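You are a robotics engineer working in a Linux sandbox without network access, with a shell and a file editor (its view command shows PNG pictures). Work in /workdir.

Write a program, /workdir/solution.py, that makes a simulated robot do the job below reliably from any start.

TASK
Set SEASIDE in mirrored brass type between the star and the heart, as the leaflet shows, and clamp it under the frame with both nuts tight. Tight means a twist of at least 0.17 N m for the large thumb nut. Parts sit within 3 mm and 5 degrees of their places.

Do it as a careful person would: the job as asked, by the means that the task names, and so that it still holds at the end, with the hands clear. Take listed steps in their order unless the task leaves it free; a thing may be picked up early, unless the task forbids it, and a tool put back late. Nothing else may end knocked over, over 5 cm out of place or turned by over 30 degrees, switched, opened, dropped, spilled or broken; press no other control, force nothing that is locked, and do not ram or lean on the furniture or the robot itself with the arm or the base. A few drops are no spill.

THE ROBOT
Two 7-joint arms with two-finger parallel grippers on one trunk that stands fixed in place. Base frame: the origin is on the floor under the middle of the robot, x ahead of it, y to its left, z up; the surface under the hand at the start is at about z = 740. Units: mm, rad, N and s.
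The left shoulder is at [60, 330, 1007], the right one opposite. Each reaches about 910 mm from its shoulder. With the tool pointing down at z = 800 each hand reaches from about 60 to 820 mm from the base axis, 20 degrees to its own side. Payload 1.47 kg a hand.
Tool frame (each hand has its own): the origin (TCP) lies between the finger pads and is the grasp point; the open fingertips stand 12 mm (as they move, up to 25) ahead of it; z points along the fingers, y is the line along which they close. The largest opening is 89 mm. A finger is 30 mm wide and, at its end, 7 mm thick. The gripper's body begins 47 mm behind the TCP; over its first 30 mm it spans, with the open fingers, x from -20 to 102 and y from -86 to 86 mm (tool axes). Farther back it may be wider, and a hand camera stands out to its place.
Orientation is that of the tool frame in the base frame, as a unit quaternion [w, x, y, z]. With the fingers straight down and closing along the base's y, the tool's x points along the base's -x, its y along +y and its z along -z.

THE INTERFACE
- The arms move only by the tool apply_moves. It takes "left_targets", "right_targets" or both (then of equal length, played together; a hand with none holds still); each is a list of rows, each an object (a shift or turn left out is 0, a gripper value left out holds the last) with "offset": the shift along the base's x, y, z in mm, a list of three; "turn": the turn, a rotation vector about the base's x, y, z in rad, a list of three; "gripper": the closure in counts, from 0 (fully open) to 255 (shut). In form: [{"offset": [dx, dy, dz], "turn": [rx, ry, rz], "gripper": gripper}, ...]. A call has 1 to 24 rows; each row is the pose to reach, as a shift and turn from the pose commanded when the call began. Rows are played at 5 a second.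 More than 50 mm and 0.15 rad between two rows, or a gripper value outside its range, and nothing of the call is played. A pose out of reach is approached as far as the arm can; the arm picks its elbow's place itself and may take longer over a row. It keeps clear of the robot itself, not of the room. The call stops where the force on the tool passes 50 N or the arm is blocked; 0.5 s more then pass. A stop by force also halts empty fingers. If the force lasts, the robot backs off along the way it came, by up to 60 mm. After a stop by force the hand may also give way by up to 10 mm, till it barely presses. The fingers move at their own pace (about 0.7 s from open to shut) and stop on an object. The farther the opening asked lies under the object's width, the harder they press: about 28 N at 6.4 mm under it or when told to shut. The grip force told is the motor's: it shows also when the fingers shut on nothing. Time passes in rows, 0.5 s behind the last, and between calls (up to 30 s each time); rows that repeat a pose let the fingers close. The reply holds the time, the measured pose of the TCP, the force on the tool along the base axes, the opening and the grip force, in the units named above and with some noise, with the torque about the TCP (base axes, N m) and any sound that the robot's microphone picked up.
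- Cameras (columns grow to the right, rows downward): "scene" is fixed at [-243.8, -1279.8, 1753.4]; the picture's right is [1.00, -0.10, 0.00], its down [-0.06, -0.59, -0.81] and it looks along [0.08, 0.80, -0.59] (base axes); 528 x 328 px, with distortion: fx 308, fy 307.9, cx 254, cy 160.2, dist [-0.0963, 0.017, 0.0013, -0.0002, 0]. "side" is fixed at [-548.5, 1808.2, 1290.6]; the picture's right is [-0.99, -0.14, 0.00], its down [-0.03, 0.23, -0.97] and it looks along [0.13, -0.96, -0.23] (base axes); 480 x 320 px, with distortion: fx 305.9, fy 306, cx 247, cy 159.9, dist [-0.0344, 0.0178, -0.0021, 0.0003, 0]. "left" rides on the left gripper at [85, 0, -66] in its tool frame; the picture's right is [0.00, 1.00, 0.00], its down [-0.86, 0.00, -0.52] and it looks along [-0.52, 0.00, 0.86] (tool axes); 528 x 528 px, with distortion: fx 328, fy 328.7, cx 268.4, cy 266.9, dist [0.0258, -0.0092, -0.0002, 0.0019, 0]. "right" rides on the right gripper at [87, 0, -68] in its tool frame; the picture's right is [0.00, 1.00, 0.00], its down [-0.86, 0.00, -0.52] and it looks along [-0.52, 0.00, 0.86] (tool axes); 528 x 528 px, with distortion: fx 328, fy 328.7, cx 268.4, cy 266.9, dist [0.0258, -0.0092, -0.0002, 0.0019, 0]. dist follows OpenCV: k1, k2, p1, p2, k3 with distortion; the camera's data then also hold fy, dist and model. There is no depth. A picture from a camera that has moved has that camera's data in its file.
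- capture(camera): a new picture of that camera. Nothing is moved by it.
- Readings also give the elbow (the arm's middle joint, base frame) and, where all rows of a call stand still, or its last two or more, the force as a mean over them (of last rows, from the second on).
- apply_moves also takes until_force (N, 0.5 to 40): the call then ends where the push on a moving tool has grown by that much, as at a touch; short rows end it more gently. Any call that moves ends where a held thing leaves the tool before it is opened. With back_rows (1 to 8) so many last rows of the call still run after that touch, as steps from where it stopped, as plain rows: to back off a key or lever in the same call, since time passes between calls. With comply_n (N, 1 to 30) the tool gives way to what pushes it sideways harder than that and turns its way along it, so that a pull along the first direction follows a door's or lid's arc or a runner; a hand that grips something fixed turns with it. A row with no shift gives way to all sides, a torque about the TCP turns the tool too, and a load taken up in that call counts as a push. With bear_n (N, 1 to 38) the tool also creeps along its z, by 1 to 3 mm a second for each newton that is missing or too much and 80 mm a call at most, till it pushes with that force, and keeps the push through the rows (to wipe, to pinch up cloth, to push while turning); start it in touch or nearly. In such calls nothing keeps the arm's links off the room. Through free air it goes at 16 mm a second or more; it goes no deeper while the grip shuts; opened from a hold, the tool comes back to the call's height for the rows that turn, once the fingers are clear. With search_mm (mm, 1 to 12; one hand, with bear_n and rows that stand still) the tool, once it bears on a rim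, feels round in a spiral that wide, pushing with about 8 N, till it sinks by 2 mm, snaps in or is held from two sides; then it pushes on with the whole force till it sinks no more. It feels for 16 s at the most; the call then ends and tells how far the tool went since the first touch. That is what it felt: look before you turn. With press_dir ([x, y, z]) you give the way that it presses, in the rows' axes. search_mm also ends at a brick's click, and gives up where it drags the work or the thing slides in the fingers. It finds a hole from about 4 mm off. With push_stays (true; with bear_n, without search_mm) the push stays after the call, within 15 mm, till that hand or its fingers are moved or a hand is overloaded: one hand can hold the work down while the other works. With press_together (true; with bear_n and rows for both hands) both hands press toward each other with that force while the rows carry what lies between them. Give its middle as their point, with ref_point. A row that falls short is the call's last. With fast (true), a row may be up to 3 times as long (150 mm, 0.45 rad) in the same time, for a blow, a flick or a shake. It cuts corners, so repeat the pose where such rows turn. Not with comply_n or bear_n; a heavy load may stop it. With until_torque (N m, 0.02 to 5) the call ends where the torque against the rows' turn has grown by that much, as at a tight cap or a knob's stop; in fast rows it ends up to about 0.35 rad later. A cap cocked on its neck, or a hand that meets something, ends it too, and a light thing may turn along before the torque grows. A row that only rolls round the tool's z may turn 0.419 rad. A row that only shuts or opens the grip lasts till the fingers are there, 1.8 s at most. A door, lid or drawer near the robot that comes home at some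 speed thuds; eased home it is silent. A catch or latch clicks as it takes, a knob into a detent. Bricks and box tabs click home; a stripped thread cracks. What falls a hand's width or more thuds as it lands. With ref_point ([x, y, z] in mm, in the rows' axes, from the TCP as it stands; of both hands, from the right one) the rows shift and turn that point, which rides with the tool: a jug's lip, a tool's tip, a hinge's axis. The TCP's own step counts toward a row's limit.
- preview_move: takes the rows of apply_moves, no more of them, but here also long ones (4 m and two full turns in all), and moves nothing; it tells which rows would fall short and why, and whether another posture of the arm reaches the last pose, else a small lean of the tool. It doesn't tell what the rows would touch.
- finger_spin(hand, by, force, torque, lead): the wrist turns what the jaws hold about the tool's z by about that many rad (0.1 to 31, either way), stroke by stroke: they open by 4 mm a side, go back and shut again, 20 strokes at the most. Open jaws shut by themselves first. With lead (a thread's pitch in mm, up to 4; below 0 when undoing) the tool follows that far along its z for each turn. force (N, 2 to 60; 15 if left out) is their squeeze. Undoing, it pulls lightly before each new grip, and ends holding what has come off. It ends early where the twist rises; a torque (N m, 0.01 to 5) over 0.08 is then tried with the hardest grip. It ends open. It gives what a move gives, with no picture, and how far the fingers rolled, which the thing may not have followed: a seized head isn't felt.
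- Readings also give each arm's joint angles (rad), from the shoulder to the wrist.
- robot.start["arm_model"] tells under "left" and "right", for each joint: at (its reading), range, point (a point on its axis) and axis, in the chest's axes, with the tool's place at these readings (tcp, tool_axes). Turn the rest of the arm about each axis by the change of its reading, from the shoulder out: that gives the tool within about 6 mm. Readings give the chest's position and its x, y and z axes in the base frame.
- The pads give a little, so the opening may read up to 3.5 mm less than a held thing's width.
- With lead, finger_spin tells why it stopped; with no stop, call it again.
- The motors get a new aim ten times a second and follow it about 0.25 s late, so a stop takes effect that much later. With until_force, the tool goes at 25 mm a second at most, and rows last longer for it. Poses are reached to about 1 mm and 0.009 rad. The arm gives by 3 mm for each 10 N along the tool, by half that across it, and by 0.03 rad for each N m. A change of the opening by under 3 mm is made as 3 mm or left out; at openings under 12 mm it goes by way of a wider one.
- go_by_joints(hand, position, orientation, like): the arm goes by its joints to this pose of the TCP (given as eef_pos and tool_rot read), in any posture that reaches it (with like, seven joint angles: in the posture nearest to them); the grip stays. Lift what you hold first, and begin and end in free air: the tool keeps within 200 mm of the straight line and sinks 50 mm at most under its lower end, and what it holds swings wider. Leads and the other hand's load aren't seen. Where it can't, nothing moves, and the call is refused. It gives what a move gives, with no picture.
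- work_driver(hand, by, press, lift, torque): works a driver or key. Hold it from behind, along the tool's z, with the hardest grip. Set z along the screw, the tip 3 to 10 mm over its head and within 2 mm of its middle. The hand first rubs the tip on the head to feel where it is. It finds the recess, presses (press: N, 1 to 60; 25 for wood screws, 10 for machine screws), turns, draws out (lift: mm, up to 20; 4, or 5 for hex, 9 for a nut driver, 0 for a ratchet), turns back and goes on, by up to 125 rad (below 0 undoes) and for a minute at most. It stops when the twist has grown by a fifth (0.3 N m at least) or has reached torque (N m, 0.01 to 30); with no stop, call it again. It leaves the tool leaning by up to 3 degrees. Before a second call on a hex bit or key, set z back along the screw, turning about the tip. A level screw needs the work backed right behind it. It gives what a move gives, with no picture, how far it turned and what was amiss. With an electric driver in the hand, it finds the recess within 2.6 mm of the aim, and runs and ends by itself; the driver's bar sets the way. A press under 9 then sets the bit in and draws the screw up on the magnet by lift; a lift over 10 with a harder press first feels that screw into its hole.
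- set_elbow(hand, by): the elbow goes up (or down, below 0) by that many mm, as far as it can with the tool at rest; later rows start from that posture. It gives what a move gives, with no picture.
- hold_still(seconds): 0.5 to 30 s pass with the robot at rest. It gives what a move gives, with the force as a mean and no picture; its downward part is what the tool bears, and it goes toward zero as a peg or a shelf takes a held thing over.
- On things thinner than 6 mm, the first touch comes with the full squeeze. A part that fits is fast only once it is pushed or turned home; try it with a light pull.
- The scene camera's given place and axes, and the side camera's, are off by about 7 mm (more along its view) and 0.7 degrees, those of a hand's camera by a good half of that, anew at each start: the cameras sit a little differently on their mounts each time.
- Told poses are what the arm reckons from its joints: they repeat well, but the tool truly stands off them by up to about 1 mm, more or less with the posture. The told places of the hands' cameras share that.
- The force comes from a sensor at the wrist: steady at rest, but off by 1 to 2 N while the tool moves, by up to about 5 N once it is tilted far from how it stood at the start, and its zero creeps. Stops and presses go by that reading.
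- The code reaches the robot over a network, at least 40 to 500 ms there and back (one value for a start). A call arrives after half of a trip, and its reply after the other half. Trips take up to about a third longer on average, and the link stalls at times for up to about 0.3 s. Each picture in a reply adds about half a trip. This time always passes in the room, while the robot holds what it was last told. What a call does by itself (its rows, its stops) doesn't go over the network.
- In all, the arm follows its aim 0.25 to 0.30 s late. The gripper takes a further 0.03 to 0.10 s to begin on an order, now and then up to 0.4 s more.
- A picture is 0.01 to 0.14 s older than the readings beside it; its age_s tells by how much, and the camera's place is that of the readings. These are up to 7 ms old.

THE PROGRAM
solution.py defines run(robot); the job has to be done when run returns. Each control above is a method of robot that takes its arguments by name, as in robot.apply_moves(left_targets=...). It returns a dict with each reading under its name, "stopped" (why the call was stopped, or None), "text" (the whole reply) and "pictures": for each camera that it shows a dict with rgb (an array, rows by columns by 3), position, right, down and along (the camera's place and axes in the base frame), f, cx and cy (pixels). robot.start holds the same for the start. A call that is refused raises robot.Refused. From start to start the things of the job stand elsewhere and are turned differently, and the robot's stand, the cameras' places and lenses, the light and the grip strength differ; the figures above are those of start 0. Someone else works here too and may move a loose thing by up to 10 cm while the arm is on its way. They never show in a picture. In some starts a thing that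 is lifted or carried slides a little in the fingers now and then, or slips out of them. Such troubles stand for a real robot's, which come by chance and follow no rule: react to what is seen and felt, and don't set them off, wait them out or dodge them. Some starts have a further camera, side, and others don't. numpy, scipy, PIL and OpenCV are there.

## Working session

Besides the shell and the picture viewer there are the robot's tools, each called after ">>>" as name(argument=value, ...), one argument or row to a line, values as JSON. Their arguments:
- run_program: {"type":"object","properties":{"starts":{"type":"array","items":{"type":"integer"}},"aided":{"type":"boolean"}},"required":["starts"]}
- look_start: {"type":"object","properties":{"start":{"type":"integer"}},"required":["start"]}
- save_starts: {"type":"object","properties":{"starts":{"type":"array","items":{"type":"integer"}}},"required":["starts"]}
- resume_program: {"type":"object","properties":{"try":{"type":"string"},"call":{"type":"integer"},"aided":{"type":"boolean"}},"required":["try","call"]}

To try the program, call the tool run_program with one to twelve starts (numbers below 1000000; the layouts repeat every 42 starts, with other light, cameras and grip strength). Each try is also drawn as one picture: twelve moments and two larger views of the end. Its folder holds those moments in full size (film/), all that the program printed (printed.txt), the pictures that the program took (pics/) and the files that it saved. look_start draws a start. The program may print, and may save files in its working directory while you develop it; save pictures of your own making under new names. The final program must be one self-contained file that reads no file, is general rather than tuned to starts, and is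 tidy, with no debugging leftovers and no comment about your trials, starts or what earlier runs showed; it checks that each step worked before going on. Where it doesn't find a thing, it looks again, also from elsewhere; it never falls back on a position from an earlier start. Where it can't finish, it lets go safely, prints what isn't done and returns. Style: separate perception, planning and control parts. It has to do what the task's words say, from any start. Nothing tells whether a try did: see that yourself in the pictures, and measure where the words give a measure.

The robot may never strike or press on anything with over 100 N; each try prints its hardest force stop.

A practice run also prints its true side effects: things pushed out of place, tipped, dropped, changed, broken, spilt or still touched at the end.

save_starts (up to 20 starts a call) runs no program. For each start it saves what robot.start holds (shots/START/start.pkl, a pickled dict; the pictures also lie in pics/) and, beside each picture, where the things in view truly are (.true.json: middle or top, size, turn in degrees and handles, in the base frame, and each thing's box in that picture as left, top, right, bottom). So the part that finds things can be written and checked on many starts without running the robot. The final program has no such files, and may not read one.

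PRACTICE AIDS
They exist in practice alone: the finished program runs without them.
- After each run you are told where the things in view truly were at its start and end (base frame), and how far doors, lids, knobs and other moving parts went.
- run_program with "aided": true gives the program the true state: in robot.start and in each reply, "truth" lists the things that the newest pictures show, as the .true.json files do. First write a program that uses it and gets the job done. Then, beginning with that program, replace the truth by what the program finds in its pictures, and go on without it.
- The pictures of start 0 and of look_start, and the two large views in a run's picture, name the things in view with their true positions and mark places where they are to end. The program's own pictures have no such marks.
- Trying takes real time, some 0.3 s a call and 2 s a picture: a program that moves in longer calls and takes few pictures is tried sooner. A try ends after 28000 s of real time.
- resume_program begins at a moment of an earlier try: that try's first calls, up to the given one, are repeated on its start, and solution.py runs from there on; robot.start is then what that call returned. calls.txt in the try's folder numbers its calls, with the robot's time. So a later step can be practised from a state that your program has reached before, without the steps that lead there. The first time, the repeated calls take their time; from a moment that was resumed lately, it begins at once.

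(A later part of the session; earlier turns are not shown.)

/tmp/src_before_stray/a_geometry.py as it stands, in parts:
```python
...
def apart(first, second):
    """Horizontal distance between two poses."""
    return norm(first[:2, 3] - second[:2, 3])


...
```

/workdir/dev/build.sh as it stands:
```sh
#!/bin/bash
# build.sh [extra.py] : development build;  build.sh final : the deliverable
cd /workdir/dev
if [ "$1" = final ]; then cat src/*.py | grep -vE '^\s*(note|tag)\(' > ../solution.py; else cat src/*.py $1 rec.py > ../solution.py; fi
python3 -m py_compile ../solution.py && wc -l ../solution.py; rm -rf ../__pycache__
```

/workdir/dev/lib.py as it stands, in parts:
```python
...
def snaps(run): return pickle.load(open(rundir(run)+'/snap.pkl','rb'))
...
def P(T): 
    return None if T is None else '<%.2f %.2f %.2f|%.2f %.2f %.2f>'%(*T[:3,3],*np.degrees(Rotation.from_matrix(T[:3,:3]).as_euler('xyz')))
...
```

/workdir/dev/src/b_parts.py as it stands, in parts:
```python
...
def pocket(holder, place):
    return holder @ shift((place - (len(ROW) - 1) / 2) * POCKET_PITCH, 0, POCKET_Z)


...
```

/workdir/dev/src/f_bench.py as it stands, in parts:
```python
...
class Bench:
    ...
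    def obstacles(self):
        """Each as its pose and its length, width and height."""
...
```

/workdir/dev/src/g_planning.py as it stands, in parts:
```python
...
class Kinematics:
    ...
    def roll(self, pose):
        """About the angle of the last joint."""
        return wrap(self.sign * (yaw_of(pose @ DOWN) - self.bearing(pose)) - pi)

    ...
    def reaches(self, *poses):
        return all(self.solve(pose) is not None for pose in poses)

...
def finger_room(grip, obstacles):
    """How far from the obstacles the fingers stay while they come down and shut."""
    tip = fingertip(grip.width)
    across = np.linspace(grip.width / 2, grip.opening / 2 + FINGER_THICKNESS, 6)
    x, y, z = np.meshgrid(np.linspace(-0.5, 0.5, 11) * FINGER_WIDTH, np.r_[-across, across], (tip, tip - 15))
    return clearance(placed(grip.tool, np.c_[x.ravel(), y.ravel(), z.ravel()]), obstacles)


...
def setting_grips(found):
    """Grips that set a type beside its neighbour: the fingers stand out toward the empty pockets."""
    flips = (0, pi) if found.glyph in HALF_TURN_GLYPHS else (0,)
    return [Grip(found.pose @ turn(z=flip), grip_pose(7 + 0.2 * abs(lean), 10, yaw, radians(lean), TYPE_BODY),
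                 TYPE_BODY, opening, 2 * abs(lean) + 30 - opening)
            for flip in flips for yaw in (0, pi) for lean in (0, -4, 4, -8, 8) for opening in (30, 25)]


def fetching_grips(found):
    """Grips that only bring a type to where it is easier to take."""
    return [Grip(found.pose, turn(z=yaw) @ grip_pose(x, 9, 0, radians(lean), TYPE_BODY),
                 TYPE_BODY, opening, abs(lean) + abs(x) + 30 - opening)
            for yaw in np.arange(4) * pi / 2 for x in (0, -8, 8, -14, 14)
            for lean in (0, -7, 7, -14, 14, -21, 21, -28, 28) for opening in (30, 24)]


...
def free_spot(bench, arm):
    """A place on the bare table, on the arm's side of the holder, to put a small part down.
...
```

```bash
cd /workdir/dev; cat src/i_job.py; cat rec.py; cat /tmp/drop.py
```

```text
# ======================================================================================
# The job
# ======================================================================================

ATTEMPTS = 7
STROKE_ANGLE = 4.8      # the turn that the wrist gives a nut at one go
SNUG_TORQUE = 0.11
TIGHT_TORQUE = 0.19


class Job:
    def __init__(self, robot):
        self.left, self.right = Arm(robot, 'left'), Arm(robot, 'right')
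        self.bench = Bench()
        self.holder_astray = False
        self.retrying = False
        self.steps = [('survey the table', 'survey'),
                      ('bring the holder within reach', 'place_holder'),
                      ('find the front of the holder', 'find_front'),
                      *((f'set type {place + 1} ({glyph})', 'set_type', place) for place, glyph in enumerate(ROW)),
                      ('lay the frame', 'lay_frame'),
                      ('put on the first nut', 'put_nut', -1),
                      ('put on the second nut', 'put_nut', 1),
                      ('screw down the second nut', 'tighten', 1),
                      ('screw down the first nut', 'tighten', -1),
                      ('tighten the second nut again', 'tighten', 1),
                      ('check the finished work', 'check_work')]

    # ---- Looking for things ----

    def park(self, arm):
        sign = arm.kinematics.sign
        rest = shift(350, sign * 480, 1000) @ attitude(sign * 0.9)
        if apart(arm.aim, rest) > 10:
            arm.travel(rest)

    def make_room_for(self, arm):
        self.park(self.right if arm is self.left else self.left)

    def scan(self, arm, near, z):
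        """Pictures of the arm's side of the table, beginning with those that show the place near."""
        self.make_room_for(arm)
        sign, ahead = arm.kinematics.sign, 0.6 * (z - TABLE_Z) - 50
        first = np.array([np.clip(near[0] - ahead, 280, 540), near[1]])
        spots = [np.array([x, sign * y]) for x in (290, 410, 530, 650) for y in (-130, 0, 130, 260, 390)]
        for x, y in [first, *sorted(spots, key=lambda spot: norm(spot - first))]:
            poses = [shift(x, y, z) @ attitude(sign * yaw, -0.16) for yaw in (0, 0.3, 0.6, 0.9)]
            reachable = [pose for pose in poses if arm.kinematics.reaches(pose)]
            if reachable:
                arm.travel(reachable[0])
                arm.open(OPEN)
                yield arm.look()

    def search(self, arm, near, z, find, what):
        for view in self.scan(arm, near, z):
            found = find(view)
            if found is not None:
                return found
        raise Setback(f'{what} is not to be seen')

    def survey(self):
        bench = self.bench
        for arm, y, note_parts in ((self.right, -310, bench.note_nuts), (self.left, 270, bench.note_types)):
            views = []
            for view in self.scan(arm, (640, y), 1030):
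                views.append(view)
                if len(views) >= 2 and calibrate(views) > 0.85:
                    break
            else:
                raise Setback(f'the {arm.side} camera does not show the fingers')
            for view in views:
                note_parts(view)
                if arm is self.right and bench.frame is None:
                    bench.frame = find_frame(view)
        self.known_frame()
        self.known_types(ROW[0])
        bench.note_area()
        note('survey', bench.frame, bench.nuts, len(bench.types))

    def known(self, arm, wanted, what):
        """What is known of the wanted loose parts, after a search if need be."""
        def find(view):
            self.note_parts(arm, view)
            if not wanted() and self.bench.holder is not None:
                self.gather(arm, view)
            return wanted() or None
        return wanted() or self.search(arm, arm.last_hold[:2, 3], 980, find, what)

    def known_types(self, glyph):
        return self.known(self.left, lambda: [t for t in self.bench.types if t.glyph == glyph], f'the {glyph} type')

    def known_nuts(self):
        return self.known(self.right, lambda: self.bench.nuts, 'a nut')

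    def known_frame(self):
        if self.bench.frame is None:
            self.bench.frame = self.search(self.right, self.right.last_hold[:2, 3], 1080, find_frame, 'the frame')
        return self.bench.frame

    def find_holder_again(self, arm):
        last = self.bench.holder
        holder = self.search(arm, last[:2, 3], 1020, find_holder, 'the holder')
        self.bench.holder = holder if abs(wrap(yaw_of(holder) - yaw_of(last))) < pi / 2 else holder @ turn(z=pi)

    def read_row(self, view, filled=len(ROW)):
        seated = self.bench.note_row(view, filled)
        if seated is None:
            self.holder_astray = True
            raise Setback('the holder is not where it was')
        return seated

    def look_at_row(self, arm, place, tool=None):
        """Looks down on this place of the row, from the height and the side of the tool."""
        point = placed(pocket(self.bench.holder, place), (0, 0, TYPE_HEIGHT))
        arm.move(looking_at(point, arm.aim if tool is None else tool, arm.camera))
        return arm.look()

    def go_over_row(self, arm, place):
        self.make_room_for(arm)
        arm.travel(at_height(pocket(self.bench.holder, place), SAFE_Z) @ attitude(0))

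    # ---- Taking and carrying ----

    def chosen(self, grips, arm, goals):
        grip = best_grip(grips, arm, self.bench, goals)
        if grip is None:
            raise Setback('no grip has room and is within reach')
        note('chosen', grip.part, grip.hold, grip.opening, grip.cost)
        return grip

    def approach(self, arm, plan, renew, viewpoint):
        """Hovers over a part till a fresh look leaves the planned grip as it was."""
        self.make_room_for(arm)
        last = None
        for _ in range(7):
            grip = plan()
            if grip is None:
                raise Setback('no grip has room and is within reach')
            note('plan', grip.part, grip.hold, grip.opening, grip.cost)
            if last and apart(last.tool, grip.tool) < 12 and norm(turn_between(last.tool, grip.tool)) < 0.2:
                return grip
            arm.travel(arm.reachable([viewpoint(grip), grip.hover]))
            arm.open(grip.opening)
            renew(arm.look())
            last = grip
        raise Setback('the part does not stay in one place')

    def take(self, arm, grip):
        """Grips the part and gives the tool's pose in the part's frame."""
        arm.open(grip.opening)
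        arm.move(grip.hover)
        short = arm.lower(grip.tool[2, 3], force=5, slow=grip.leeway + 2)
        if short > grip.leeway:
            raise Setback('the fingers met something on the way down')
        if short > 1.5:
            arm.move(shift(z=1.5) @ arm.aim)
        arm.shut_on(grip.width, grip.excess)
        arm.load = grip
        x, _, z = (inv(grip.part) @ arm.pose - grip.hold)[:3, 3]
        return shift(x, 0, z) @ grip.hold

    def lift(self, arm, grip):
        self.bench.forget(grip.part)
        hold = self.take(arm, grip)
        arm.rise(CARRY_Z + hold[2, 3])
        return hold

    @staticmethod
    def put_down(arm, tool):
        arm.rise(max(CARRY_Z + arm.load.hold[2, 3], tool[2, 3] + 10))
        arm.move(at_height(tool, arm.aim[2, 3]))
        arm.lower(tool[2, 3], force=4, beyond=2)
        arm.open(arm.load.opening)
        arm.rise(SAFE_Z)

    def let_go(self):
        """Puts back what a hand still carries and takes the hands up."""
        for arm in (self.left, self.right):
            if arm.load:
                self.put_down(arm, arm.load.tool)
            elif arm.aim[2, 3] < SAFE_Z - 1:
                arm.open(min(OPEN, arm.opening + 8))
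                arm.rise(SAFE_Z)

    # ---- Parts that have fallen ----

    def note_parts(self, arm, view):
        self.bench.note_types(view)
        self.bench.note_nuts(view)

    def look_down_on(self, arm, point):
        """A close picture of this place, and the stray part that it shows there, if any."""
        sign = arm.kinematics.sign
        arm.travel(arm.reachable(looking_at(point, shift(z=SAFE_Z + 20) @ attitude(sign * yaw, lean), arm.camera)
                                 for lean in (0, -0.3) for yaw in (0, 0.5, -0.5, 1)))
        arm.open(OPEN)
        view = arm.look()
        self.note_parts(arm, view)
        strays = [stray for stray in self.bench.strays(view) if norm(stray[:2] - point[:2]) < 50]
        return view, min(strays, key=lambda stray: norm(stray - point), default=None)

    def gather(self, arm, view):
        """Takes any stray part that this picture shows to the bare table, and stands it up there."""
        bench = self.bench
        self.note_parts(arm, view)
        for point in bench.strays(view):
            close, point = self.look_down_on(arm, point)
            if point is None:
                continue
            grips = grabbing_grips(point, floor_under(close, shift(*point), 26))
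            grip = self.chosen(grips, arm, [free_spot(bench, arm)])
            arm.travel(grip.hover)
            hold = self.take(arm, grip)
            arm.rise(SAFE_Z)
            self.put_down(arm, grip.goal @ hold)
            self.stand_up(arm, grip.goal)

    def stand_up(self, arm, spot):
        shape = TYPE_SHAPE if arm is self.left else NUT_SHAPE
        for _ in range(5):
            above, point = self.look_down_on(arm, placed(spot, (0, 0, 15)))
            if point is None:
                return
            arm.move(arm.aim @ shift(x=80))
            under, tilt = fit_resting([above, arm.look()], shape, point)
            if not tilt:
                return
            spot = free_spot(self.bench, arm)
            grip = self.chosen(righting_grips(under, tilt, shape), arm, [spot])
            arm.travel(grip.hover)
            hold = self.take(arm, grip)
            tipped = spot @ shift(z=12) @ turn(y=-min(tilt, STEEPEST_LEAN)) @ shift(z=-12) @ hold
            arm.rise(CARRY_Z + 20)
            arm.move(at_height(spot @ hold, CARRY_Z + 20))
            arm.move(at_height(tipped, CARRY_Z + 20), angle_step=0.1)
            arm.lower(tipped[2, 3], force=4, slow=14, beyond=4)
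            arm.open(grip.opening)
            arm.rise(SAFE_Z)
            arm.move(at_height(spot @ hold, SAFE_Z))
        raise Setback('a fallen part does not stand up')

    def tidy_up(self, arm):
        """After a setback: looks for fallen parts where the hand last held one, and on the holder."""
        for near in (arm.last_hold, self.bench.holder):
            self.gather(arm, next(self.scan(arm, near[:2, 3], 980)))

    # ---- The holder ----

    def place_holder(self):
        """Slides the holder to where both hands reach all of it from straight above."""
        bench = self.bench
        gap = (np.mean([t.pose[1, 3] for t in bench.types]) + self.known_frame()[1, 3]) / 2
        goals = [level(WORK_X, 0, TABLE_Z, yaw) for yaw in (pi / 2, -pi / 2)]
        bench.holder = self.search(self.left, (620, gap), 1100, find_holder, 'the holder')
        for _ in range(3):
            if apart(bench.holder, goals[0]) < 40 and abs(wrap(yaw_of(bench.holder) - pi / 2, pi)) < radians(10):
                return
            self.slide_holder(goals, gap)
            self.find_holder_again(self.left)
            note('work', bench.holder)
        raise Setback('the holder does not come to the work place')

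    def slide_holder(self, goals, gap):
        """Draws the holder out of the gap between the boards, turns it and slides it to the work place."""
        bench = self.bench

        def plan(arm):
            drawn_out = level(WORK_X, gap, TABLE_Z, yaw_of(bench.holder))
            grips = [grip for grip in holder_grips(bench.holder) if arm.kinematics.slides(grip.tool, drawn_out @ grip.hold)]
            return best_grip(grips, arm, bench, goals)

        def renew(view):
            holder, share, _ = fit_holder(view, bench.holder)
            note('holder', holder, share)
            if share < 0.7:
                raise Setback('the holder is not where it was')
            bench.holder = holder

        arm = min((self.left, self.right), key=lambda arm: getattr(plan(arm), 'cost', np.inf))
        grip = self.approach(arm, lambda: plan(arm), renew, lambda grip: grip.hover)
        self.take(arm, grip)
        arm.load = None
        for pose in (level(WORK_X, gap, TABLE_Z, yaw_of(grip.part)), shift(y=gap) @ grip.goal, grip.goal):
            arm.move(pose @ grip.hold, step=12, angle_step=0.06)
        bench.holder = grip.goal
        arm.open(grip.opening)
        arm.rise(SAFE_Z)

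    def find_front(self):
        arm, bench = self.left, self.bench
        for distance in (50, 100):
            for holder in sorted((bench.holder, bench.holder @ turn(z=pi)), key=lambda pose: -pose[0, 1]):
                arm.travel(holder @ shift(0, -distance, 160) @ attitude(pi / 2, -0.2))
                if shows_label(arm.look(), holder):
                    bench.holder = holder
                    return
        raise Setback('the FRONT label is not to be seen')

    # ---- The types ----

    def plan_type(self, place):
        arm, bench = self.left, self.bench
        types = self.known_types(ROW[place])
        return (best_grip([grip for t in types for grip in setting_grips(t)], arm, bench, [pocket(bench.holder, place)])
                or best_grip([grip for t in types for grip in fetching_grips(t)], arm, bench, [free_spot(bench, arm)]))

    def pick_type(self, place):
        """Lifts a type for this place, after fetching it nearer if need be.  Gives the hold."""
        arm, bench = self.left, self.bench
        for _ in range(3):
            grip = self.approach(arm, lambda: self.plan_type(place), bench.note_types,
                                 lambda grip: looking_at(placed(grip.part, (0, 0, TYPE_HEIGHT)), grip.hover, arm.camera))
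            hold = self.lift(arm, grip)
            if bench.on_holder(grip.goal):
                return hold
            self.put_down(arm, grip.goal @ hold)
            bench.types.append(Type(ROW[place], grip.goal, 1.0))
        raise Setback('the type cannot be gripped in the right way')

    def type_sits(self, place):
        sits = place in self.read_row(self.look_at_row(self.left, place), place + 1)
        self.bench.filled = place + sits
        return sits

    def set_type(self, place):
        arm, bench = self.left, self.bench
        if self.retrying:
            self.go_over_row(arm, place)
            if self.type_sits(place):
                return
            self.tidy_up(arm)
        hold = self.pick_type(place)
        view = self.look_at_row(arm, place - 0.5, at_height(pocket(bench.holder, place), CARRY_Z) @ hold)
        tag('inhand', ROW[place], hold)
        if place - 1 not in {-1, *self.read_row(view, place)}:
            self.holder_astray = True
            raise Setback('the row is not where it was')
        if not arm.insert(pocket(bench.holder, place) @ hold, slack=4.2, play=0.6):
            raise Setback('the type does not go into its pocket')
        arm.open(30)
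        arm.rise(SAFE_Z)
        if not self.type_sits(place):
            raise Setback('the type does not sit in its pocket')

    # ---- The frame ----

    def plan_frame(self):
        seat = self.bench.holder @ shift(z=FRAME_SEAT_Z)
        return best_grip(frame_grips(self.known_frame()), self.right, self.bench, [seat, seat @ turn(z=pi)])

    @staticmethod
    def frame_hold(view, hold, lengthwise=False):
        """The tool's pose in the held frame's frame, as this view shows it."""
        frame, share, edges = fit_held_frame(view, view.tool @ inv(hold), lengthwise)
        tag('inframe', hold)
        note('held frame', inv(view.tool @ inv(hold)) @ frame, share, ends_seen(edges))
        if share < 0.6:
            raise Setback('the frame has turned in the fingers')
        return inv(frame) @ view.tool

    def lay_frame(self):
        arm, bench = self.right, self.bench

        def renew(view):
            bench.frame = find_frame(view)

        grip = self.approach(arm, self.plan_frame, renew, lambda grip: at_height(grip.tool, 990))
        bench.frame = None
        hold = self.lift(arm, grip)
        hold = self.frame_hold(arm.look(), hold, lengthwise=True)
        on_holder = inv(bench.holder) @ grip.goal
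        for _ in range(3):
            for z in (CARRY_Z, TABLE_Z + STUD_Z + 4):
                arm.move(at_height(bench.holder @ on_holder, z) @ hold, step=25)
                view = arm.look()
                hold = self.frame_hold(view, hold)
                self.read_row(view)
                note('off', inv(bench.holder @ on_holder) @ view.tool @ inv(hold))
            seat = bench.holder @ on_holder
            if arm.insert(seat @ hold, slack=11, play=1.2, force=4, slow=26):
                arm.open(grip.opening)
                view = arm.look()
                tag('seat', seat)
                if frame_sits(view, seat):
                    bench.framed = True
                    arm.rise(SAFE_Z)
                    return
                arm.shut_on(grip.width)
                arm.load = grip
            arm.rise(CARRY_Z + hold[2, 3])
            hold = self.frame_hold(arm.look(), hold)
        raise Setback('the frame does not go down over the types')

    # ---- The nuts ----

    def nut_seat(self, end):
        return level(*placed(self.bench.holder, (end * STUD_X, 0, NUT_SEAT_Z)), -pi / 2)

    def plan_nut(self, end):
        return best_grip([grip for nut in self.known_nuts() for grip in nut_grips(nut)],
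                         self.right, self.bench, [self.nut_seat(end)])

    def look_at_stud(self, end):
        """Looks down on this end of the row, from which the stud's place follows.  Tells whether it has a nut."""
        view = self.look_at_row(self.right, (len(ROW) - 1) / 2 + 4.65 * end)
        self.read_row(view)
        tag('stud', self.nut_seat(end))
        has_nut = shows_nut(view, self.nut_seat(end) @ shift(z=3))
        (self.bench.screwed.add if has_nut else self.bench.screwed.discard)(end)
        return has_nut

    def go_over_stud(self, end):
        arm = self.right
        self.make_room_for(arm)
        arm.travel(at_height(self.nut_seat(end) @ NUT_HOLD, SAFE_Z))
        arm.open(NUT_OPENING)
        return self.look_at_stud(end)

    def put_nut(self, end):
        arm, bench = self.right, self.bench
        if self.retrying:
            if self.go_over_stud(end):
                return
            self.tidy_up(arm)
        grip = self.approach(arm, lambda: self.plan_nut(end), bench.note_nuts,
                             lambda grip: looking_at(placed(grip.part, (0, 0, NUT_HEIGHT)), grip.hover, arm.camera))
        hold = self.lift(arm, grip)
        over_stud = self.nut_seat(end) @ shift(z=NUT_HEIGHT + THREAD_TURNS * THREAD_PITCH + 4) @ hold
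        arm.rise(over_stud[2, 3])
        arm.move(over_stud)
        self.look_at_stud(end)
        thread = self.nut_seat(end) @ shift(z=THREAD_TURNS * THREAD_PITCH)
        if not arm.insert(thread @ hold, slack=4.5, play=0.7, force=7, slow=14):
            raise Setback('the nut does not go on its stud')
        arm.open(NUT_OPENING)
        arm.rise(SAFE_Z)
        if not self.look_at_stud(end):
            raise Setback('the nut does not stay on its stud')

    def tighten(self, end):
        """Runs a nut down stroke by stroke and makes it tight."""
        arm = self.right
        if not self.go_over_stud(end):
            raise Setback('the nut is not on its stud')
        seat = self.nut_seat(end)
        z = (seat @ NUT_HOLD)[2, 3]
        sink = STROKE_ANGLE / (2 * pi) * THREAD_PITCH
        arm.move(at_height(seat @ NUT_HOLD, SAFE_Z))
        if arm.lower(z + sink, force=5) > 2.5:
            raise Setback('the fingers met something on the way down')
        for _ in range(round(1.7 * THREAD_TURNS * THREAD_PITCH / sink)):
            arm.roll_to(-STROKE_ANGLE / 2, z + sink)
            if arm.stroke(STROKE_ANGLE, 0.4, sink, until_torque=SNUG_TORQUE):
                arm.roll_to(-1.5, z)
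                arm.stroke(1.8, 0.1)
                if arm.stroke(0.9, 0.05, until_torque=TIGHT_TORQUE):
                    note('tight', _)
                    break
                note('loose', _)
        else:
            raise Setback('the nut does not get tight')
        view = arm.look()
        rise = nut_rise(view, level(*view.tool[:2, 3], seat[2, 3]))
        note('seated', rise)
        arm.rise(SAFE_Z)
        if rise > 2.5:
            raise Setback('the nut is stuck above the frame')

    def check_work(self):
        arm, bench = self.right, self.bench
        away = 0 if bench.holder[0, 1] > 0 else pi
        arm.travel(bench.holder @ turn(z=away) @ shift(0, 0, 210) @ attitude(-pi / 2))
        arm.open(OPEN)
        view = arm.look()
        if len(self.read_row(view)) < len(ROW):
            raise Setback('not every type is seen in its place')
        if not all(shows_nut(view, self.nut_seat(end)) for end in (-1, 1)):
            raise Setback('not both nuts are seen on their studs')

    # ---- Running the steps ----

    def attempt(self, step, *arguments):
        for attempts_left in reversed(range(ATTEMPTS)):
            tag('snapshot', self)
            self.retrying = attempts_left < ATTEMPTS - 1
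            try:
                if self.holder_astray:
                    self.place_holder()
                    self.find_front()
                    self.holder_astray = False
                return getattr(self, step)(*arguments)
            except Setback as setback:
                note('SETBACK', step, arguments, setback)
                self.let_go()
                if not attempts_left:
                    raise

    def work(self):
        while self.steps:
            self.attempt(*self.steps[0][1:])
            self.steps.pop(0)
        self.park(self.right)
        note('finished')


def run(robot):
    Job(robot).work()


# ---- development recorder ----
import pickle as _pk, traceback as _tb, time as _tm
_LOG=[]; _OUT=open('trace.txt','w'); _N=[0]; _TRUTH={}
def _f(a):
    if isinstance(a,np.ndarray) and a.shape==(4,4):
        e=np.degrees(Rotation.from_matrix(a[:3,:3]).as_euler('xyz')); return '<%.1f %.1f %.1f|%.1f %.1f %.1f>'%(*a[:3,3],*e)
    if isinstance(a,(np.ndarray,list,tuple)): return '['+' '.join(_f(x) for x in a)+']'
    if isinstance(a,(float,np.floating)): return '%.2f'%a
    if isinstance(a,Type): return a.glyph+_f(a.pose)
    return str(a)
def note(*a): print('#',_N[0],*map(_f,a),file=_OUT,flush=True)
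_SNAP={}
def _ser(o):
    if isinstance(o,_Rec): return ('@robot',)
    if isinstance(o,(np.ndarray,np.generic,int,float,str,bool,type(None))): return o.copy() if isinstance(o,np.ndarray) else o
    if isinstance(o,dict): return {k:_ser(v) for k,v in o.items() if k not in('pictures','truth','text')}
    if isinstance(o,(list,tuple,set)): return type(o)(_ser(v) for v in o)
    return ('@obj',type(o).__name__,_ser(vars(o)))
def _des(o,robot):
    if isinstance(o,tuple) and len(o) and isinstance(o[0],str) and o[0]=='@robot': return robot
    if isinstance(o,tuple) and len(o) and isinstance(o[0],str) and o[0]=='@obj':
        x=object.__new__(globals()[o[1]]); vars(x).update(_des(o[2],robot)); return x
    if isinstance(o,dict): return {k:_des(v,robot) for k,v in o.items()}
    if isinstance(o,(list,tuple,set)): return type(o)(_des(v,robot) for v in o)
    return o
def tag(*a):
    if a[0]=='snapshot': _SNAP[_N[0]]=_ser(a[1]); note('snapshot',*a[1].steps[0][1:]); return
    _LOG[-1].setdefault('tags',[]).append(_ser(a))
class _Rec:
    def __init__(s,r):
        s._r=r; s.start=r.start; s.Refused=r.Refused; _LOG.append(dict(name='start',n=0,reply=r.start))
    def __getattr__(s,name):
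        f=getattr(s._r,name)
        def g(**k):
            _N[0]+=1; r=f(**k)
            _LOG.append(dict(name=name,n=_N[0],reply=r))
            if name=='capture':
                ch=[]
                for t in r.get('truth',[]):
                    key=(t['name'],tuple(t.get('centre',())),t.get('yaw'),t.get('tilt'))
                    if key not in _TRUTH and len(_TRUTH)>0: ch.append('%s%s y%s t%s'%key)
                    _TRUTH[key]=1
                if ch: print('T',_N[0],'; '.join(ch),file=_OUT)
            elif name!='hold_still':
                h=k.get('hand') or ('left' if 'left_targets' in k else 'right')
                ex=[l for l in r['text'].split('\n') if not l.startswith(('left','right','chest','time','the commanded','stopped'))]
                print('.',_N[0],name,h[0],{a:b for a,b in k.items() if not isinstance(b,list) and a!='hand'} or '',r['time'],r[h+'_eef_pos'],'F',r[h+'_force'],'w',r[h+'_gripper_width'],r[h+'_finger_force'],(r['stopped'] or '').split('; the commanded')[0].replace('stopped in ','').replace(' (left hand)','').replace(' (right hand)','').replace('the force on the tool changed by as much as was asked','TOUCH'),ex or '',file=_OUT,flush=True)
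            return r
        return g
_run=run
def run(robot):
    try: (globals().get('dev_run') or _run)(_Rec(robot))
    except Exception:
        _tb.print_exc(file=_OUT); print(_tb.format_exc()[-90:])
    _OUT.flush(); _pk.dump(_LOG,open('log.pkl','wb')); _pk.dump(_SNAP,open('snap.pkl','wb'))
def drop(arm,goal,share):
    arm.load=None
    path=straight_path(arm.aim,goal,0,35 if apart(arm.aim,goal)>5 else 20,0.14)
    k=int(share*len(path))
    rows=[{'offset':(p[:3,3]-arm.aim[:3,3]).tolist(),'turn':turn_between(arm.aim,p).tolist(),'gripper':255 if i<k else 60} for i,p in enumerate(path)]
    arm.rows(rows); arm.aim=goal
    arm.rise(SAFE_Z)
    return path[min(k+1,len(path)-1)]
def peek(arm,at,z=900):
    poses=[looking_at(np.array([*at[:2,3],755.]),shift(*at[:2,3],z)@attitude(arm.kinematics.sign*yaw),arm.camera) for yaw in (0,0.4,0.8,-0.5,1.5)]
    arm.travel(next(p for p in poses if arm.kinematics.reaches(p))); arm.open(OPEN)
    v=arm.look(); tag('fallen',at); return v
def dev_run(robot):
    job=Job(robot); job.survey(); bench=job.bench
    rng=np.random.default_rng(int(abs(robot.start['left_eef_pos'][0])*10))
    bench.holder=level(200,0,TABLE_Z,pi/2)
    arm=job.right
    for k in range(12):
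        if not bench.nuts: break
        try:
            grip=job.approach(arm,lambda: best_grip([g for n in bench.nuts for g in nut_grips(n)],arm,bench,[level(400,-200,760,-pi/2)]),bench.note_nuts,
               lambda grip: looking_at(placed(grip.part, (0, 0, NUT_HEIGHT)), grip.hover, arm.camera))
            hold=job.lift(arm,grip); arm.rise(797+hold[2,3])
        except Setback as e:
            note('SETBACK',e); job.let_go(); continue
        target=np.array([380,-350 if arm.aim[1,3]>-220 else -80,0])
        at=drop(arm,shift(*(target-arm.aim[:3,3]*(1,1,0)))@arm.aim,rng.uniform(0.4,0.7))
        note('DROP nut',k,at); bench.note_nuts(peek(arm,at,960))
```

```bash
cd /workdir/dev; ./build.sh; cat sm.sh; cat resume.sh; ls /workdir/runs | tail -12; nproc
```

```text
1896 ../solution.py
#!/bin/bash
# sm.sh RUNPREFIX : one-line summaries
for d in /workdir/runs/$1*; do python3 - $d <<'P'
import sys,re
d=sys.argv[1]; t=open(d+'/trace.txt').read()
ins=' '.join(('%s/%.0f'%(a,float(x))).replace('0/','').replace('-0','0') for a,x in re.findall(r'insert (\S+) (\S+)',t))
g=re.findall(r'w 1[78]\.\d (2\d\.\d|1\d\.\d)',t)
print(d.split('/')[-1],'grip',g[len(g)//2] if g else '','|',ins,'|',' '.join(a[0].upper()+b for a,b in re.findall(r'# \d+ (tight|loose) (\w+)',t)),'| seated',*re.findall(r'seated (\S+)',t),'DONE' if 'finished' in t else '')
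for l in t.split('\n'):
    if 'SETBACK' in l or 'Error:' in l: print('    ',l[:150])
P
done
#!/bin/bash
# resume.sh RUNDIRPREFIX CALL [extra.py] : dev build that restores the snapshot at that call
cd /workdir/dev
python3 - "$1" "$2" <<'P'
import sys,glob,pickle,base64,zlib
d=sorted(glob.glob('/workdir/runs/'+sys.argv[1]+'*'))[0]; n=int(sys.argv[2]); S=pickle.load(open(d+'/snap.pkl','rb'))
b=base64.b64encode(zlib.compress(pickle.dumps(S[n]))).decode()
open('/tmp/resume_extra.py','w').write(f'''
def restored(robot):
    import base64,zlib,pickle
    _N[0]={n}
    return _des(pickle.loads(zlib.decompress(base64.b64decode("{b}"))),robot)
def dev_run(robot):
    restored(robot).work()
''')
print(d)
P
[ -n "$3" ] && cat $3 >> /tmp/resume_extra.py
./build.sh /tmp/resume_extra.py
023_start19
023_start22
024_start15
024_start18
024_start19
024_start20
024_start21
024_start22
024_start23
024_start24
024_start25
024_start8
2
```

>>> run_program(
  starts=[21],
  aided=true,
)

```text
start 21: the program ran to its end; ended at 458 s after 240 calls; force stops 0; side effects: none; picture: runs/025_start21/film.png
truly, at the start (base frame, mm): type holder middle [697.0, 97.0, 760.0], turned -32.0 degrees; star type middle [699.0, 284.0, 760.0], turned 176.0 degrees; letter s type middle [784.0, 337.0, 760.0], turned 89.0 degrees; letter e type middle [643.0, 460.0, 760.0], turned -83.0 degrees; letter a type middle [639.0, 280.0, 760.0], turned -91.0 degrees; letter s type middle [713.0, 398.0, 760.0], turned -1.0 degrees; letter i type middle [641.0, 400.0, 760.0], turned -97.0 degrees; letter d type middle [785.0, 397.0, 760.0], turned 89.0 degrees; letter e type middle [712.0, 338.0, 760.0], turned 179.0 degrees; heart type middle [659.0, 320.0, 760.0], turned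 -123.0 degrees; clamp frame middle [765.0, -230.0, 759.0], turned -90.0 degrees; large thumb nut middle [652.0, -141.0, 758.0], turned 39.0 degrees; large thumb nut middle [646.0, -217.0, 758.0], turned 136.0 degrees; letter t type middle [715.0, 458.0, 760.0], turned 84.0 degrees; type board middle [711.0, 380.0, 744.0], turned -91.0 degrees; letter r type middle [787.0, 457.0, 760.0], turned -91.0 degrees
truly, at the end (base frame, mm): type holder middle [400.0, 6.0, 760.0], turned -89.0 degrees; letter s type middle [784.0, 337.0, 760.0], turned 89.0 degrees; letter e type middle [400.0, 69.0, 766.0], turned -89.0 degrees; letter a type middle [401.0, -16.0, 766.0], turned -89.0 degrees; letter s type middle [400.0, 6.0, 766.0], turned -89.0 degrees; letter i type middle [400.0, 27.0, 766.0], turned -89.0 degrees; letter d type middle [400.0, 48.0, 766.0], turned -90.0 degrees; letter e type middle [401.0, -37.0, 766.0], turned -89.0 degrees; heart type middle [399.0, 90.0, 766.0], turned -90.0 degrees; clamp frame middle [765.0, -230.0, 759.0], turned -90.0 degrees; large thumb nut middle [652.0, -141.0, 758.0], turned 39.0 degrees; large thumb nut middle [646.0, -217.0, 758.0], turned 136.0 degrees; red tape gun middle [499.0, -577.0, 769.0], turned 0.0 degrees; eyelet tin middle [615.0, -475.0, 755.0], turned -84.0 degrees; brown carton left bottom flap middle [388.0, -750.0, 750.0], turned to 0.0 degrees (shut 90.0, open 0.0); brown carton left wall middle [475.0, -750.0, 750.0], turned to 2.0 degrees (shut 90.0, open 0.0)
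truly, parts that move: brown carton left bottom flap turns from 90 (shut) to 0 (open) degrees: 0 at the start, 0 to 0 on the way, 0 at the end; brown carton left wall turns from 90 (shut) to 0 (open) degrees: 2 at the start, 2 to 2 on the way, 2 at the end
p has room and is within reach')
<run_path>.Setback: no grip has room and is within reach
```

```bash
cd /workdir/dev; ./sm.sh 025; grep -n "SETBACK" /workdir/runs/025*/trace.txt | head -3; awk '$2>=195' /workdir/runs/025*/trace.txt | cut -c1-220 | head -90
```

```text
025_start21 grip 28.1 | 0 0 0 0 0 0 0 |  | seated 
     # 80 SETBACK set_type [2] a part slipped out of the left hand
     # 179 SETBACK set_type [7] no grip has room and is within reach
     # 190 SETBACK set_type [7] no grip has room and is within reach
     # 200 SETBACK set_type [7] no grip has room and is within reach
     # 210 SETBACK set_type [7] no grip has room and is within reach
     # 220 SETBACK set_type [7] no grip has room and is within reach
     # 230 SETBACK set_type [7] no grip has room and is within reach
     # 240 SETBACK set_type [7] no grip has room and is within reach
89:# 80 SETBACK set_type [2] a part slipped out of the left hand
209:# 179 SETBACK set_type [7] no grip has room and is within reach
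220:# 190 SETBACK set_type [7] no grip has room and is within reach
. 195 go_by_joints l  351.6 [307.5, -43.9, 979.8] F [0.3, 0.1, -0.2] w 88.8 0.2  
# 197 strays []
. 198 go_by_joints l  355.2 [307.2, 5.2, 980.6] F [0.5, -0.5, 0.1] w 88.8 0.1  
# 200 strays []
# 200 SETBACK set_type [7] no grip has room and is within reach
# 200 snapshot set_type 7
. 201 go_by_joints l  368.3 [402.3, -57.7, 857.0] F [0.2, -0.2, -0.5] w 88.8 0.0  
. 202 apply_moves l  369.3 [399.9, -124.6, 857.2] F [0.6, -0.3, -0.7] w 88.8 0.1  
# 204 pockets <400.7 5.1 740.0|0.0 0.0 -89.4> 1.00
# 204 row 6:0.0,0.1
. 205 go_by_joints l  377.0 [307.5, -44.0, 980.7] F [0.7, -0.2, -0.3] w 88.8 0.0  
# 207 strays []
. 208 go_by_joints l  380.6 [307.4, 5.1, 980.2] F [0.4, -0.2, -0.5] w 88.8 0.1  
# 210 strays []
# 210 SETBACK set_type [7] no grip has room and is within reach
# 210 snapshot set_type 7
. 211 go_by_joints l  393.7 [401.3, -58.5, 857.0] F [0.0, -0.4, -0.6] w 88.8 0.0  
. 212 apply_moves l  394.8 [399.2, -125.2, 856.8] F [0.6, -0.8, -0.4] w 88.8 0.1  
# 214 pockets <400.9 5.1 740.0|0.0 0.0 -89.3> 1.00
# 214 row 6:0.2,0.1
. 215 go_by_joints l  402.4 [307.9, -44.3, 980.4] F [0.2, -0.3, -0.3] w 88.8 0.1  
# 217 strays []
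. 218 go_by_joints l  406.3 [306.5, 5.6, 980.0] F [0.3, -0.2, -0.4] w 88.8 0.0  
# 220 strays []
# 220 SETBACK set_type [7] no grip has room and is within reach
# 220 snapshot set_type 7
. 221 go_by_joints l  418.8 [401.4, -58.6, 857.1] F [0.3, -0.2, -0.4] w 88.8 0.1  
. 222 apply_moves l  419.9 [399.2, -124.0, 856.8] F [0.4, -0.3, -0.6] w 88.8 0.0  
# 224 pockets <400.7 5.2 740.0|0.0 0.0 -89.5> 1.00
# 224 row 6:0.1,0.1
. 225 go_by_joints l  427.5 [307.4, -43.9, 980.2] F [0.2, -0.2, -0.5] w 88.8 0.1  
# 227 strays []
. 228 go_by_joints l  431.4 [307.2, 5.6, 980.5] F [0.1, -0.3, -0.3] w 88.8 0.0  
# 230 strays []
# 230 SETBACK set_type [7] no grip has room and is within reach
# 230 snapshot set_type 7
. 231 go_by_joints l  443.6 [401.4, -59.0, 857.3] F [0.0, -0.4, -0.3] w 88.8 0.1  
. 232 apply_moves l  444.7 [398.5, -124.4, 857.0] F [0.6, -0.4, -0.6] w 88.8 0.1  
# 234 pockets <400.8 5.2 740.0|0.0 0.0 -89.3> 1.00
# 234 row 6:0.1,0.1
. 235 go_by_joints l  452.5 [307.9, -44.5, 980.4] F [0.3, -0.4, -0.7] w 88.8 0.0  
# 237 strays []
. 238 go_by_joints l  456.7 [306.7, 5.4, 979.9] F [0.2, 0.3, -0.4] w 88.8 0.0  
# 240 strays []
# 240 SETBACK set_type [7] no grip has room and is within reach
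    return getattr(self, step)(*arguments)
    hold = self.pick_type(place)
    grip = self.approach(arm, lambda: self.plan_type(place), bench.note_types,
                         lambda grip: looking_at(placed(grip.part, (0, 0, TYPE_HEIGHT)), grip.hover, arm.camera))
    raise Setback('no grip has room and is within reach')
<run_path>.Setback: no grip has room and is within reach
```

```bash
cd /workdir/dev; cat lib.py | head -70; grep -n "snapshot" /workdir/runs/025*/trace.txt | tail -8; awk '$2>=160 && $2<=180' /workdir/runs/025*/trace.txt | cut -c1-200
```

```text
import glob,pickle,time,sys
for f in sorted(glob.glob('/workdir/dev/src/*.py')): exec(compile(open(f).read(),f,'exec'))
np.set_printoptions(precision=2,suppress=True,linewidth=200)
def toolpose(st,h):
    T=shift(*st[h+'_eef_pos']); q=st[h+'_tool_rot']; T[:3,:3]=Rotation.from_quat([*q[1:],q[0]]).as_matrix(); return T
def gname(n): return n.split()[1].upper() if n.startswith('letter') else n.split()[0]
def mont(ims,cols,out='/tmp/m.png'):
    h=max(i.shape[0] for i in ims); w=max(i.shape[1] for i in ims); rows=(len(ims)+cols-1)//cols
    M=np.zeros((rows*h,cols*w,3),np.uint8)
    for k,i in enumerate(ims):
        if i.ndim==2: i=np.dstack([i]*3)
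        M[k//cols*h:k//cols*h+i.shape[0],k%cols*w:k%cols*w+i.shape[1]]=np.clip(i,0,255)
    cv2.imwrite(out,M[...,::-1])
def label(im,t,y=12):
    im=np.ascontiguousarray(np.clip(im,0,255).astype(np.uint8)); cv2.putText(im,t,(2,y),0,0.4,(255,0,0),1); return im
from scipy.optimize import least_squares
def rundir(run): return sorted(glob.glob(f'/workdir/runs/{run}*'))[0]
def snaps(run): return pickle.load(open(rundir(run)+'/snap.pkl','rb'))
def load(run,base=None):
    """base: the run whose calibration is used (for resumed runs)"""
    L=pickle.load(open(rundir(run)+'/log.pkl','rb')); V={}; st=L[0]['reply']; cal={'left':[],'right':[]}
    if base: C={v.side:v.camera for v in load(base).values()}
    else: C={h:Camera(st['pictures'][h],toolpose(st,h)) for h in cal}
    for e in L[1:]:
        r=e['reply']
        if e['name']!='capture': st=r; continue
        for h,p in r['pictures'].items():
            v=View(p,C[h],toolpose(st,h),st[h+'_gripper_width']); V[e['n']]=v; v.tags=e.get('tags',[]); v.truth=r.get('truth'); v.n=e['n']; v.side=h
            if v.opening>88.3 and len(cal[h])<2: cal[h].append(v)
    for h in cal:
        if cal[h] and not base: calibrate(cal[h])
    return V
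def P(T): 
    return None if T is None else '<%.2f %.2f %.2f|%.2f %.2f %.2f>'%(*T[:3,3],*np.degrees(Rotation.from_matrix(T[:3,:3]).as_euler('xyz')))
def overlay(v,pts,box,k=3,img=None,col=(255,0,0)):
    x0,y0,x1,y1=box; im=cv2.resize((v.rgb if img is None else img)[y0:y1,x0:x1],None,fx=k,fy=k,interpolation=cv2.INTER_CUBIC); im=np.ascontiguousarray(np.clip(im,0,255).astype(np.uint8))
    if im.ndim==2: im=np.ascontiguousarray(np.dstack([im]*3))
    for u in v.pixels(pts).reshape(-1,2): cv2.circle(im,(int(round((u[0]-x0+.5)*k-.5)),int(round((u[1]-y0+.5)*k-.5))),0,col,-1)
    return im
NOTES=[]
def note(*a): NOTES.append(a)
def tag(*a): pass
187:# 162 snapshot set_type 6
208:# 179 snapshot set_type 7
210:# 179 snapshot set_type 7
221:# 190 snapshot set_type 7
231:# 200 snapshot set_type 7
241:# 210 snapshot set_type 7
251:# 220 snapshot set_type 7
261:# 230 snapshot set_type 7
. 160 apply_moves l  282.2 [403.3, 50.8, 857.1] F [0.2, 0.1, -0.5] w 30.0 0.0  
T 162 letter a type(401.0, -16.0, 766.0) y-89.0 t0
# 162 pockets <400.8 5.2 740.0|0.0 0.0 -89.4> 1.00
# 162 row 5:0.5,0.2 4:0.2,-0.0 3:0.4,0.3 2:0.5,0.1 1:0.8,0.3 0:1.2,0.4
# 162 snapshot set_type 6
# 162 plan <713.0 338.2 747.3|0.0 0.0 179.1> <7.0 0.0 34.5|180.0 0.0 180.0> 30 6.74
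. 163 go_by_joints l  285.9 [647.7, 343.3, 857.3] F [0.3, -0.1, -0.3] w 30.0 0.1  
# 165 plan <713.0 338.0 747.3|0.0 0.0 178.8> <7.0 0.0 34.5|180.0 0.0 180.0> 30 5.21
. 166 apply_moves l  288.9 [705.9, 338.1, 856.3] F [0.2, -0.1, -0.6] w 30.0 0.0  
. 167 apply_moves l {'until_force': 5} 292.8 [705.9, 338.0, 781.4] F [0.4, -0.2, -0.2] w 30.0 0.1  
. 168 apply_moves l  294.1 [706.0, 338.0, 781.6] F [0.4, -0.1, -0.1] w 18.0 27.5  
. 169 apply_moves l  295.3 [705.6, 338.4, 824.5] F [0.4, 0.1, -1.0] w 18.0 28.5  
. 170 apply_moves l  299.3 [398.8, -98.0, 824.6] F [0.0, -0.1, -1.1] w 18.0 28.0  
T 172 letter e type(399.0, -90.0, 803.0) y-89.0 t0
# 172 pockets <400.8 5.3 740.0|0.0 0.0 -89.5> 0.87
# 172 row 5:0.6,0.0
. 173 apply_moves l  302.2 [400.7, -45.0, 824.9] F [0.5, -0.6, -1.0] w 18.0 27.2  
. 174 apply_moves l {'until_force': 5} 305.4 [401.5, -44.2, 787.8] F [0.3, -0.3, -0.4] w 18.0 28.3 row 12: TOUCH 
# 174 insert 0 0.20 <-0.2 0.3 -0.2|-0.0 0.2 0.1>
. 175 apply_moves l  306.5 [401.4, -44.2, 787.8] F [0.6, -0.1, -0.3] w 30.0 0.1  
. 176 apply_moves l  307.9 [400.8, -43.6, 856.8] F [0.4, -0.1, -0.4] w 30.0 0.0  
. 177 apply_moves l  309.0 [399.1, -103.8, 856.7] F [0.9, -0.2, -0.4] w 30.0 0.1  
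T 179 letter e type(401.0, -37.0, 766.0) y-89.0 t0
# 179 pockets <400.9 5.3 740.0|0.0 0.0 -89.4> 1.00
# 179 row 6:0.4,0.1 5:0.8,0.1
# 179 snapshot set_type 7
# 179 SETBACK set_type [7] no grip has room and is within reach
# 179 snapshot set_type 7
. 180 go_by_joints l  315.4 [401.8, -58.0, 857.1] F [0.5, 0.4, -0.3] w 30.0 0.0  
```

```bash
cd /workdir/dev; cat >> lib.py <<'E'
class FakeRobot:
    Refused=RuntimeError
def des(o,robot=None):
    if isinstance(o,tuple) and len(o) and isinstance(o[0],str) and o[0]=='@robot': return robot
    if isinstance(o,tuple) and len(o) and isinstance(o[0],str) and o[0]=='@obj':
        x=object.__new__(globals()[o[1]]); vars(x).update(des(o[2],robot)); return x
    if isinstance(o,dict): return {k:des(v,robot) for k,v in o.items()}
    if isinstance(o,(list,tuple,set)): return type(o)(des(v,robot) for v in o)
    return o
def job_at(run,n): return des(snaps(run)[n])
E
cat > /tmp/b.py <<'E'
from lib import *
job=job_at('025',179); bench=job.bench; arm=job.left
for t in bench.types: print(t.glyph,P(t.pose))
print(bench.area, P(free_spot(bench,arm)))
t=[t for t in bench.types if t.glyph=='S'][0]
K=arm.kinematics
spot=free_spot(bench,arm)
for name,G,goal in (('set',setting_grips(t),pocket(bench.holder,7)),('fetch',fetching_grips(t),spot)):
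    r=[]
    for g in G:
        room=finger_room(g,[o for o in bench.obstacles() if 1e-6<apart(o[0],g.part)<200])
        r.append((room>1.5,K.reaches(g.hover),K.reaches(g.tool),K.reaches(goal@g.hold)))
    r=np.array(r); print(name,len(r),r.sum(0),r[:,:3].all(1).sum(),r.all(1).sum())
    for g,x in zip(G,r):
        if x[:3].all(): print(P(g.hold),P(goal@g.hold),x, K.roll(goal@g.hold))
E
./py /tmp/b.py | head -50; diff <(cat /tmp/src_before_stray/g_planning.py) src/g_planning.py | grep -A14 "def free_spot" | head -60; grep -n -A14 "def free_spot" /tmp/src_before_stray/g_planning.py
```

```text
star <699.73 284.13 747.30|0.00 0.00 176.05>
R <787.11 456.54 747.30|0.00 0.00 -91.19>
T <715.51 458.26 747.30|0.00 0.00 83.85>
F <784.83 277.97 747.30|0.00 0.00 -90.84>
S <784.80 336.66 747.30|0.00 0.00 89.27>
(array([ 400. , -229.4]), array([788.23, 462.45])) <350.00 195.00 740.00|0.00 0.00 -120.00>
set 40 [40  0  0 40] 0 0
fetch 360 [360  42  44 270] 42 0
<0.00 2.98 35.23|-180.00 -7.00 -90.00> <352.58 193.51 775.23|180.00 -7.00 150.00> [ True  True  True False] 3.0546184245858186
<0.00 2.98 35.23|-180.00 -7.00 -90.00> <352.58 193.51 775.23|180.00 -7.00 150.00> [ True  True  True False] 3.0546184245858186
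<0.00 5.92 36.60|-180.00 -14.00 -90.00> <355.12 192.04 776.60|-180.00 -14.00 150.00> [ True  True  True False] 3.0554016199629928
<0.00 5.92 36.60|-180.00 -14.00 -90.00> <355.12 192.04 776.60|-180.00 -14.00 150.00> [ True  True  True False] 3.0554016199629928
<0.00 8.77 37.57|180.00 -21.00 -90.00> <357.59 190.62 777.57|180.00 -21.00 150.00> [ True  True  True False] 3.0561479606095237
<0.00 8.77 37.57|180.00 -21.00 -90.00> <357.59 190.62 777.57|180.00 -21.00 150.00> [ True  True  True False] 3.0561479606095237
<0.00 11.48 38.11|-180.00 -28.00 -90.00> <359.94 189.26 778.11|180.00 -28.00 150.00> [ True  True  True False] 3.056848137732203
<0.00 11.48 38.11|-180.00 -28.00 -90.00> <359.94 189.26 778.11|180.00 -28.00 150.00> [ True  True  True False] 3.056848137732203
<-0.00 -5.02 35.23|-180.00 -7.00 -90.00> <345.65 197.51 775.23|180.00 -7.00 150.00> [ True  True  True False] 3.052410884451488
<-0.00 -5.02 35.23|-180.00 -7.00 -90.00> <345.65 197.51 775.23|180.00 -7.00 150.00> [ True  True  True False] 3.052410884451488
<-0.00 -2.08 36.60|-180.00 -14.00 -90.00> <348.20 196.04 776.60|-180.00 -14.00 150.00> [ True  True  True False] 3.0532340492921106
<-0.00 -2.08 36.60|-180.00 -14.00 -90.00> <348.20 196.04 776.60|-180.00 -14.00 150.00> [ True  True  True False] 3.0532340492921106
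<0.00 0.77 37.57|180.00 -21.00 -90.00> <350.66 194.62 777.57|180.00 -21.00 150.00> [ True  True  True False] 3.054018133028295
<0.00 0.77 37.57|180.00 -21.00 -90.00> <350.66 194.62 777.57|180.00 -21.00 150.00> [ True  True  True False] 3.054018133028295
<0.00 3.48 38.11|-180.00 -28.00 -90.00> <353.02 193.26 778.11|180.00 -28.00 150.00> [ True  True  True False] 3.054753412257714
<0.00 3.48 38.11|-180.00 -28.00 -90.00> <353.02 193.26 778.11|180.00 -28.00 150.00> [ True  True  True False] 3.054753412257714
<0.00 10.98 35.23|-180.00 -7.00 -90.00> <359.51 189.51 775.23|180.00 -7.00 150.00> [ True  True  True False] 3.0567195731793326
<0.00 10.98 35.23|-180.00 -7.00 -90.00> <359.51 189.51 775.23|180.00 -7.00 150.00> [ True  True  True False] 3.0567195731793326
<0.00 13.92 36.60|-180.00 -14.00 -90.00> <362.05 188.04 776.60|-180.00 -14.00 150.00> [ True  True  True False] 3.057465634468702
<0.00 13.92 36.60|-180.00 -14.00 -90.00> <362.05 188.04 776.60|-180.00 -14.00 150.00> [ True  True  True False] 3.057465634468702
<0.00 16.77 37.57|180.00 -21.00 -90.00> <364.52 186.62 777.57|180.00 -21.00 150.00> [ True  True  True False] 3.0581768869954793
<0.00 16.77 37.57|180.00 -21.00 -90.00> <364.52 186.62 777.57|180.00 -21.00 150.00> [ True  True  True False] 3.0581768869954793
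<0.00 19.48 38.11|-180.00 -28.00 -90.00> <366.87 185.26 778.11|180.00 -28.00 150.00> [ True  True  True False] 3.058844411422463
<0.00 19.48 38.11|-180.00 -28.00 -90.00> <366.87 185.26 778.11|180.00 -28.00 150.00> [ True  True  True False] 3.058844411422463
<-0.00 -11.02 35.23|-180.00 -7.00 -90.00> <340.46 200.51 775.23|180.00 -7.00 150.00> [ True  True  True False] 3.0506804684882463
<-0.00 -11.02 35.23|-180.00 -7.00 -90.00> <340.46 200.51 775.23|180.00 -7.00 150.00> [ True  True  True False] 3.0506804684882463
<-0.00 -8.08 36.60|-180.00 -14.00 -90.00> <343.00 199.04 776.60|-180.00 -14.00 150.00> [ True  True  True False] 3.051535647380806
<-0.00 -8.08 36.60|-180.00 -14.00 -90.00> <343.00 199.04 776.60|-180.00 -14.00 150.00> [ True  True  True False] 3.051535647380806
<-0.00 -5.23 37.57|180.00 -21.00 -90.00> <345.47 197.62 777.57|180.00 -21.00 150.00> [ True  True  True False] 3.0523499442764104
<-0.00 -5.23 37.57|180.00 -21.00 -90.00> <345.47 197.62 777.57|180.00 -21.00 150.00> [ True  True  True False] 3.0523499442764104
<-0.00 -2.52 38.11|-180.00 -28.00 -90.00> <347.82 196.26 778.11|180.00 -28.00 150.00> [ True  True  True False] 3.0531133070550727
<-0.00 -2.52 38.11|-180.00 -28.00 -90.00> <347.82 196.26 778.11|180.00 -28.00 150.00> [ True  True  True False] 3.0531133070550727
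<0.00 14.00 33.46|-180.00 0.00 -90.00> <362.12 188.00 773.46|180.00 0.00 150.00> [ True  True  True False] 3.057486428876631
<0.00 14.00 33.46|-180.00 0.00 -90.00> <362.12 188.00 773.46|180.00 0.00 150.00> [ True  True  True False] 3.057486428876631
<0.00 16.98 35.23|-180.00 -7.00 -90.00> <364.71 186.51 775.23|180.00 -7.00 150.00> [ True  True  True False] 3.0582301492245563
<0.00 16.98 35.23|-180.00 -7.00 -90.00> <364.71 186.51 775.23|180.00 -7.00 150.00> [ True  True  True False] 3.0582301492245563
<0.00 19.92 36.60|-180.00 -14.00 -90.00> <367.25 185.04 776.60|-180.00 -14.00 150.00> [ True  True  True False] 3.0589500622776473
<0.00 19.92 36.60|-180.00 -14.00 -90.00> <367.25 185.04 776.60|-180.00 -14.00 150.00> [ True  True  True False] 3.0589500622776473
<0.00 22.77 37.57|180.00 -21.00 -90.00> <369.72 183.62 777.57|180.00 -21.00 150.00> [ True  True  True False] 3.0596365939497527
<0.00 22.77 37.57|180.00 -21.00 -90.00> <369.72 183.62 777.57|180.00 -21.00 150.00> [ True  True  True False] 3.0596365939497527
<0.00 25.48 38.11|-180.00 -28.00 -90.00> <372.07 182.26 778.11|180.00 -28.00 150.00> [ True  True  True False] 3.0602811016456544
<0.00 25.48 38.11|-180.00 -28.00 -90.00> <372.07 182.26 778.11|180.00 -28.00 150.00> [ True  True  True False] 3.0602811016456544
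219:def free_spot(bench, arm):
220-    """A place on the bare table, on the arm's side of the holder, to put a small part down."""
221-    sign = arm.kinematics.sign
222-    spots = [level(x, bench.holder[1, 3] + sign * y, TABLE_Z, yaw_of(bench.holder))
223-             for y in (200, 270) for x in (WORK_X, WORK_X - 70)]
224-    return max(spots, key=lambda spot: min(55, clearance(spot[None, :3, 3], bench.obstacles())))
```

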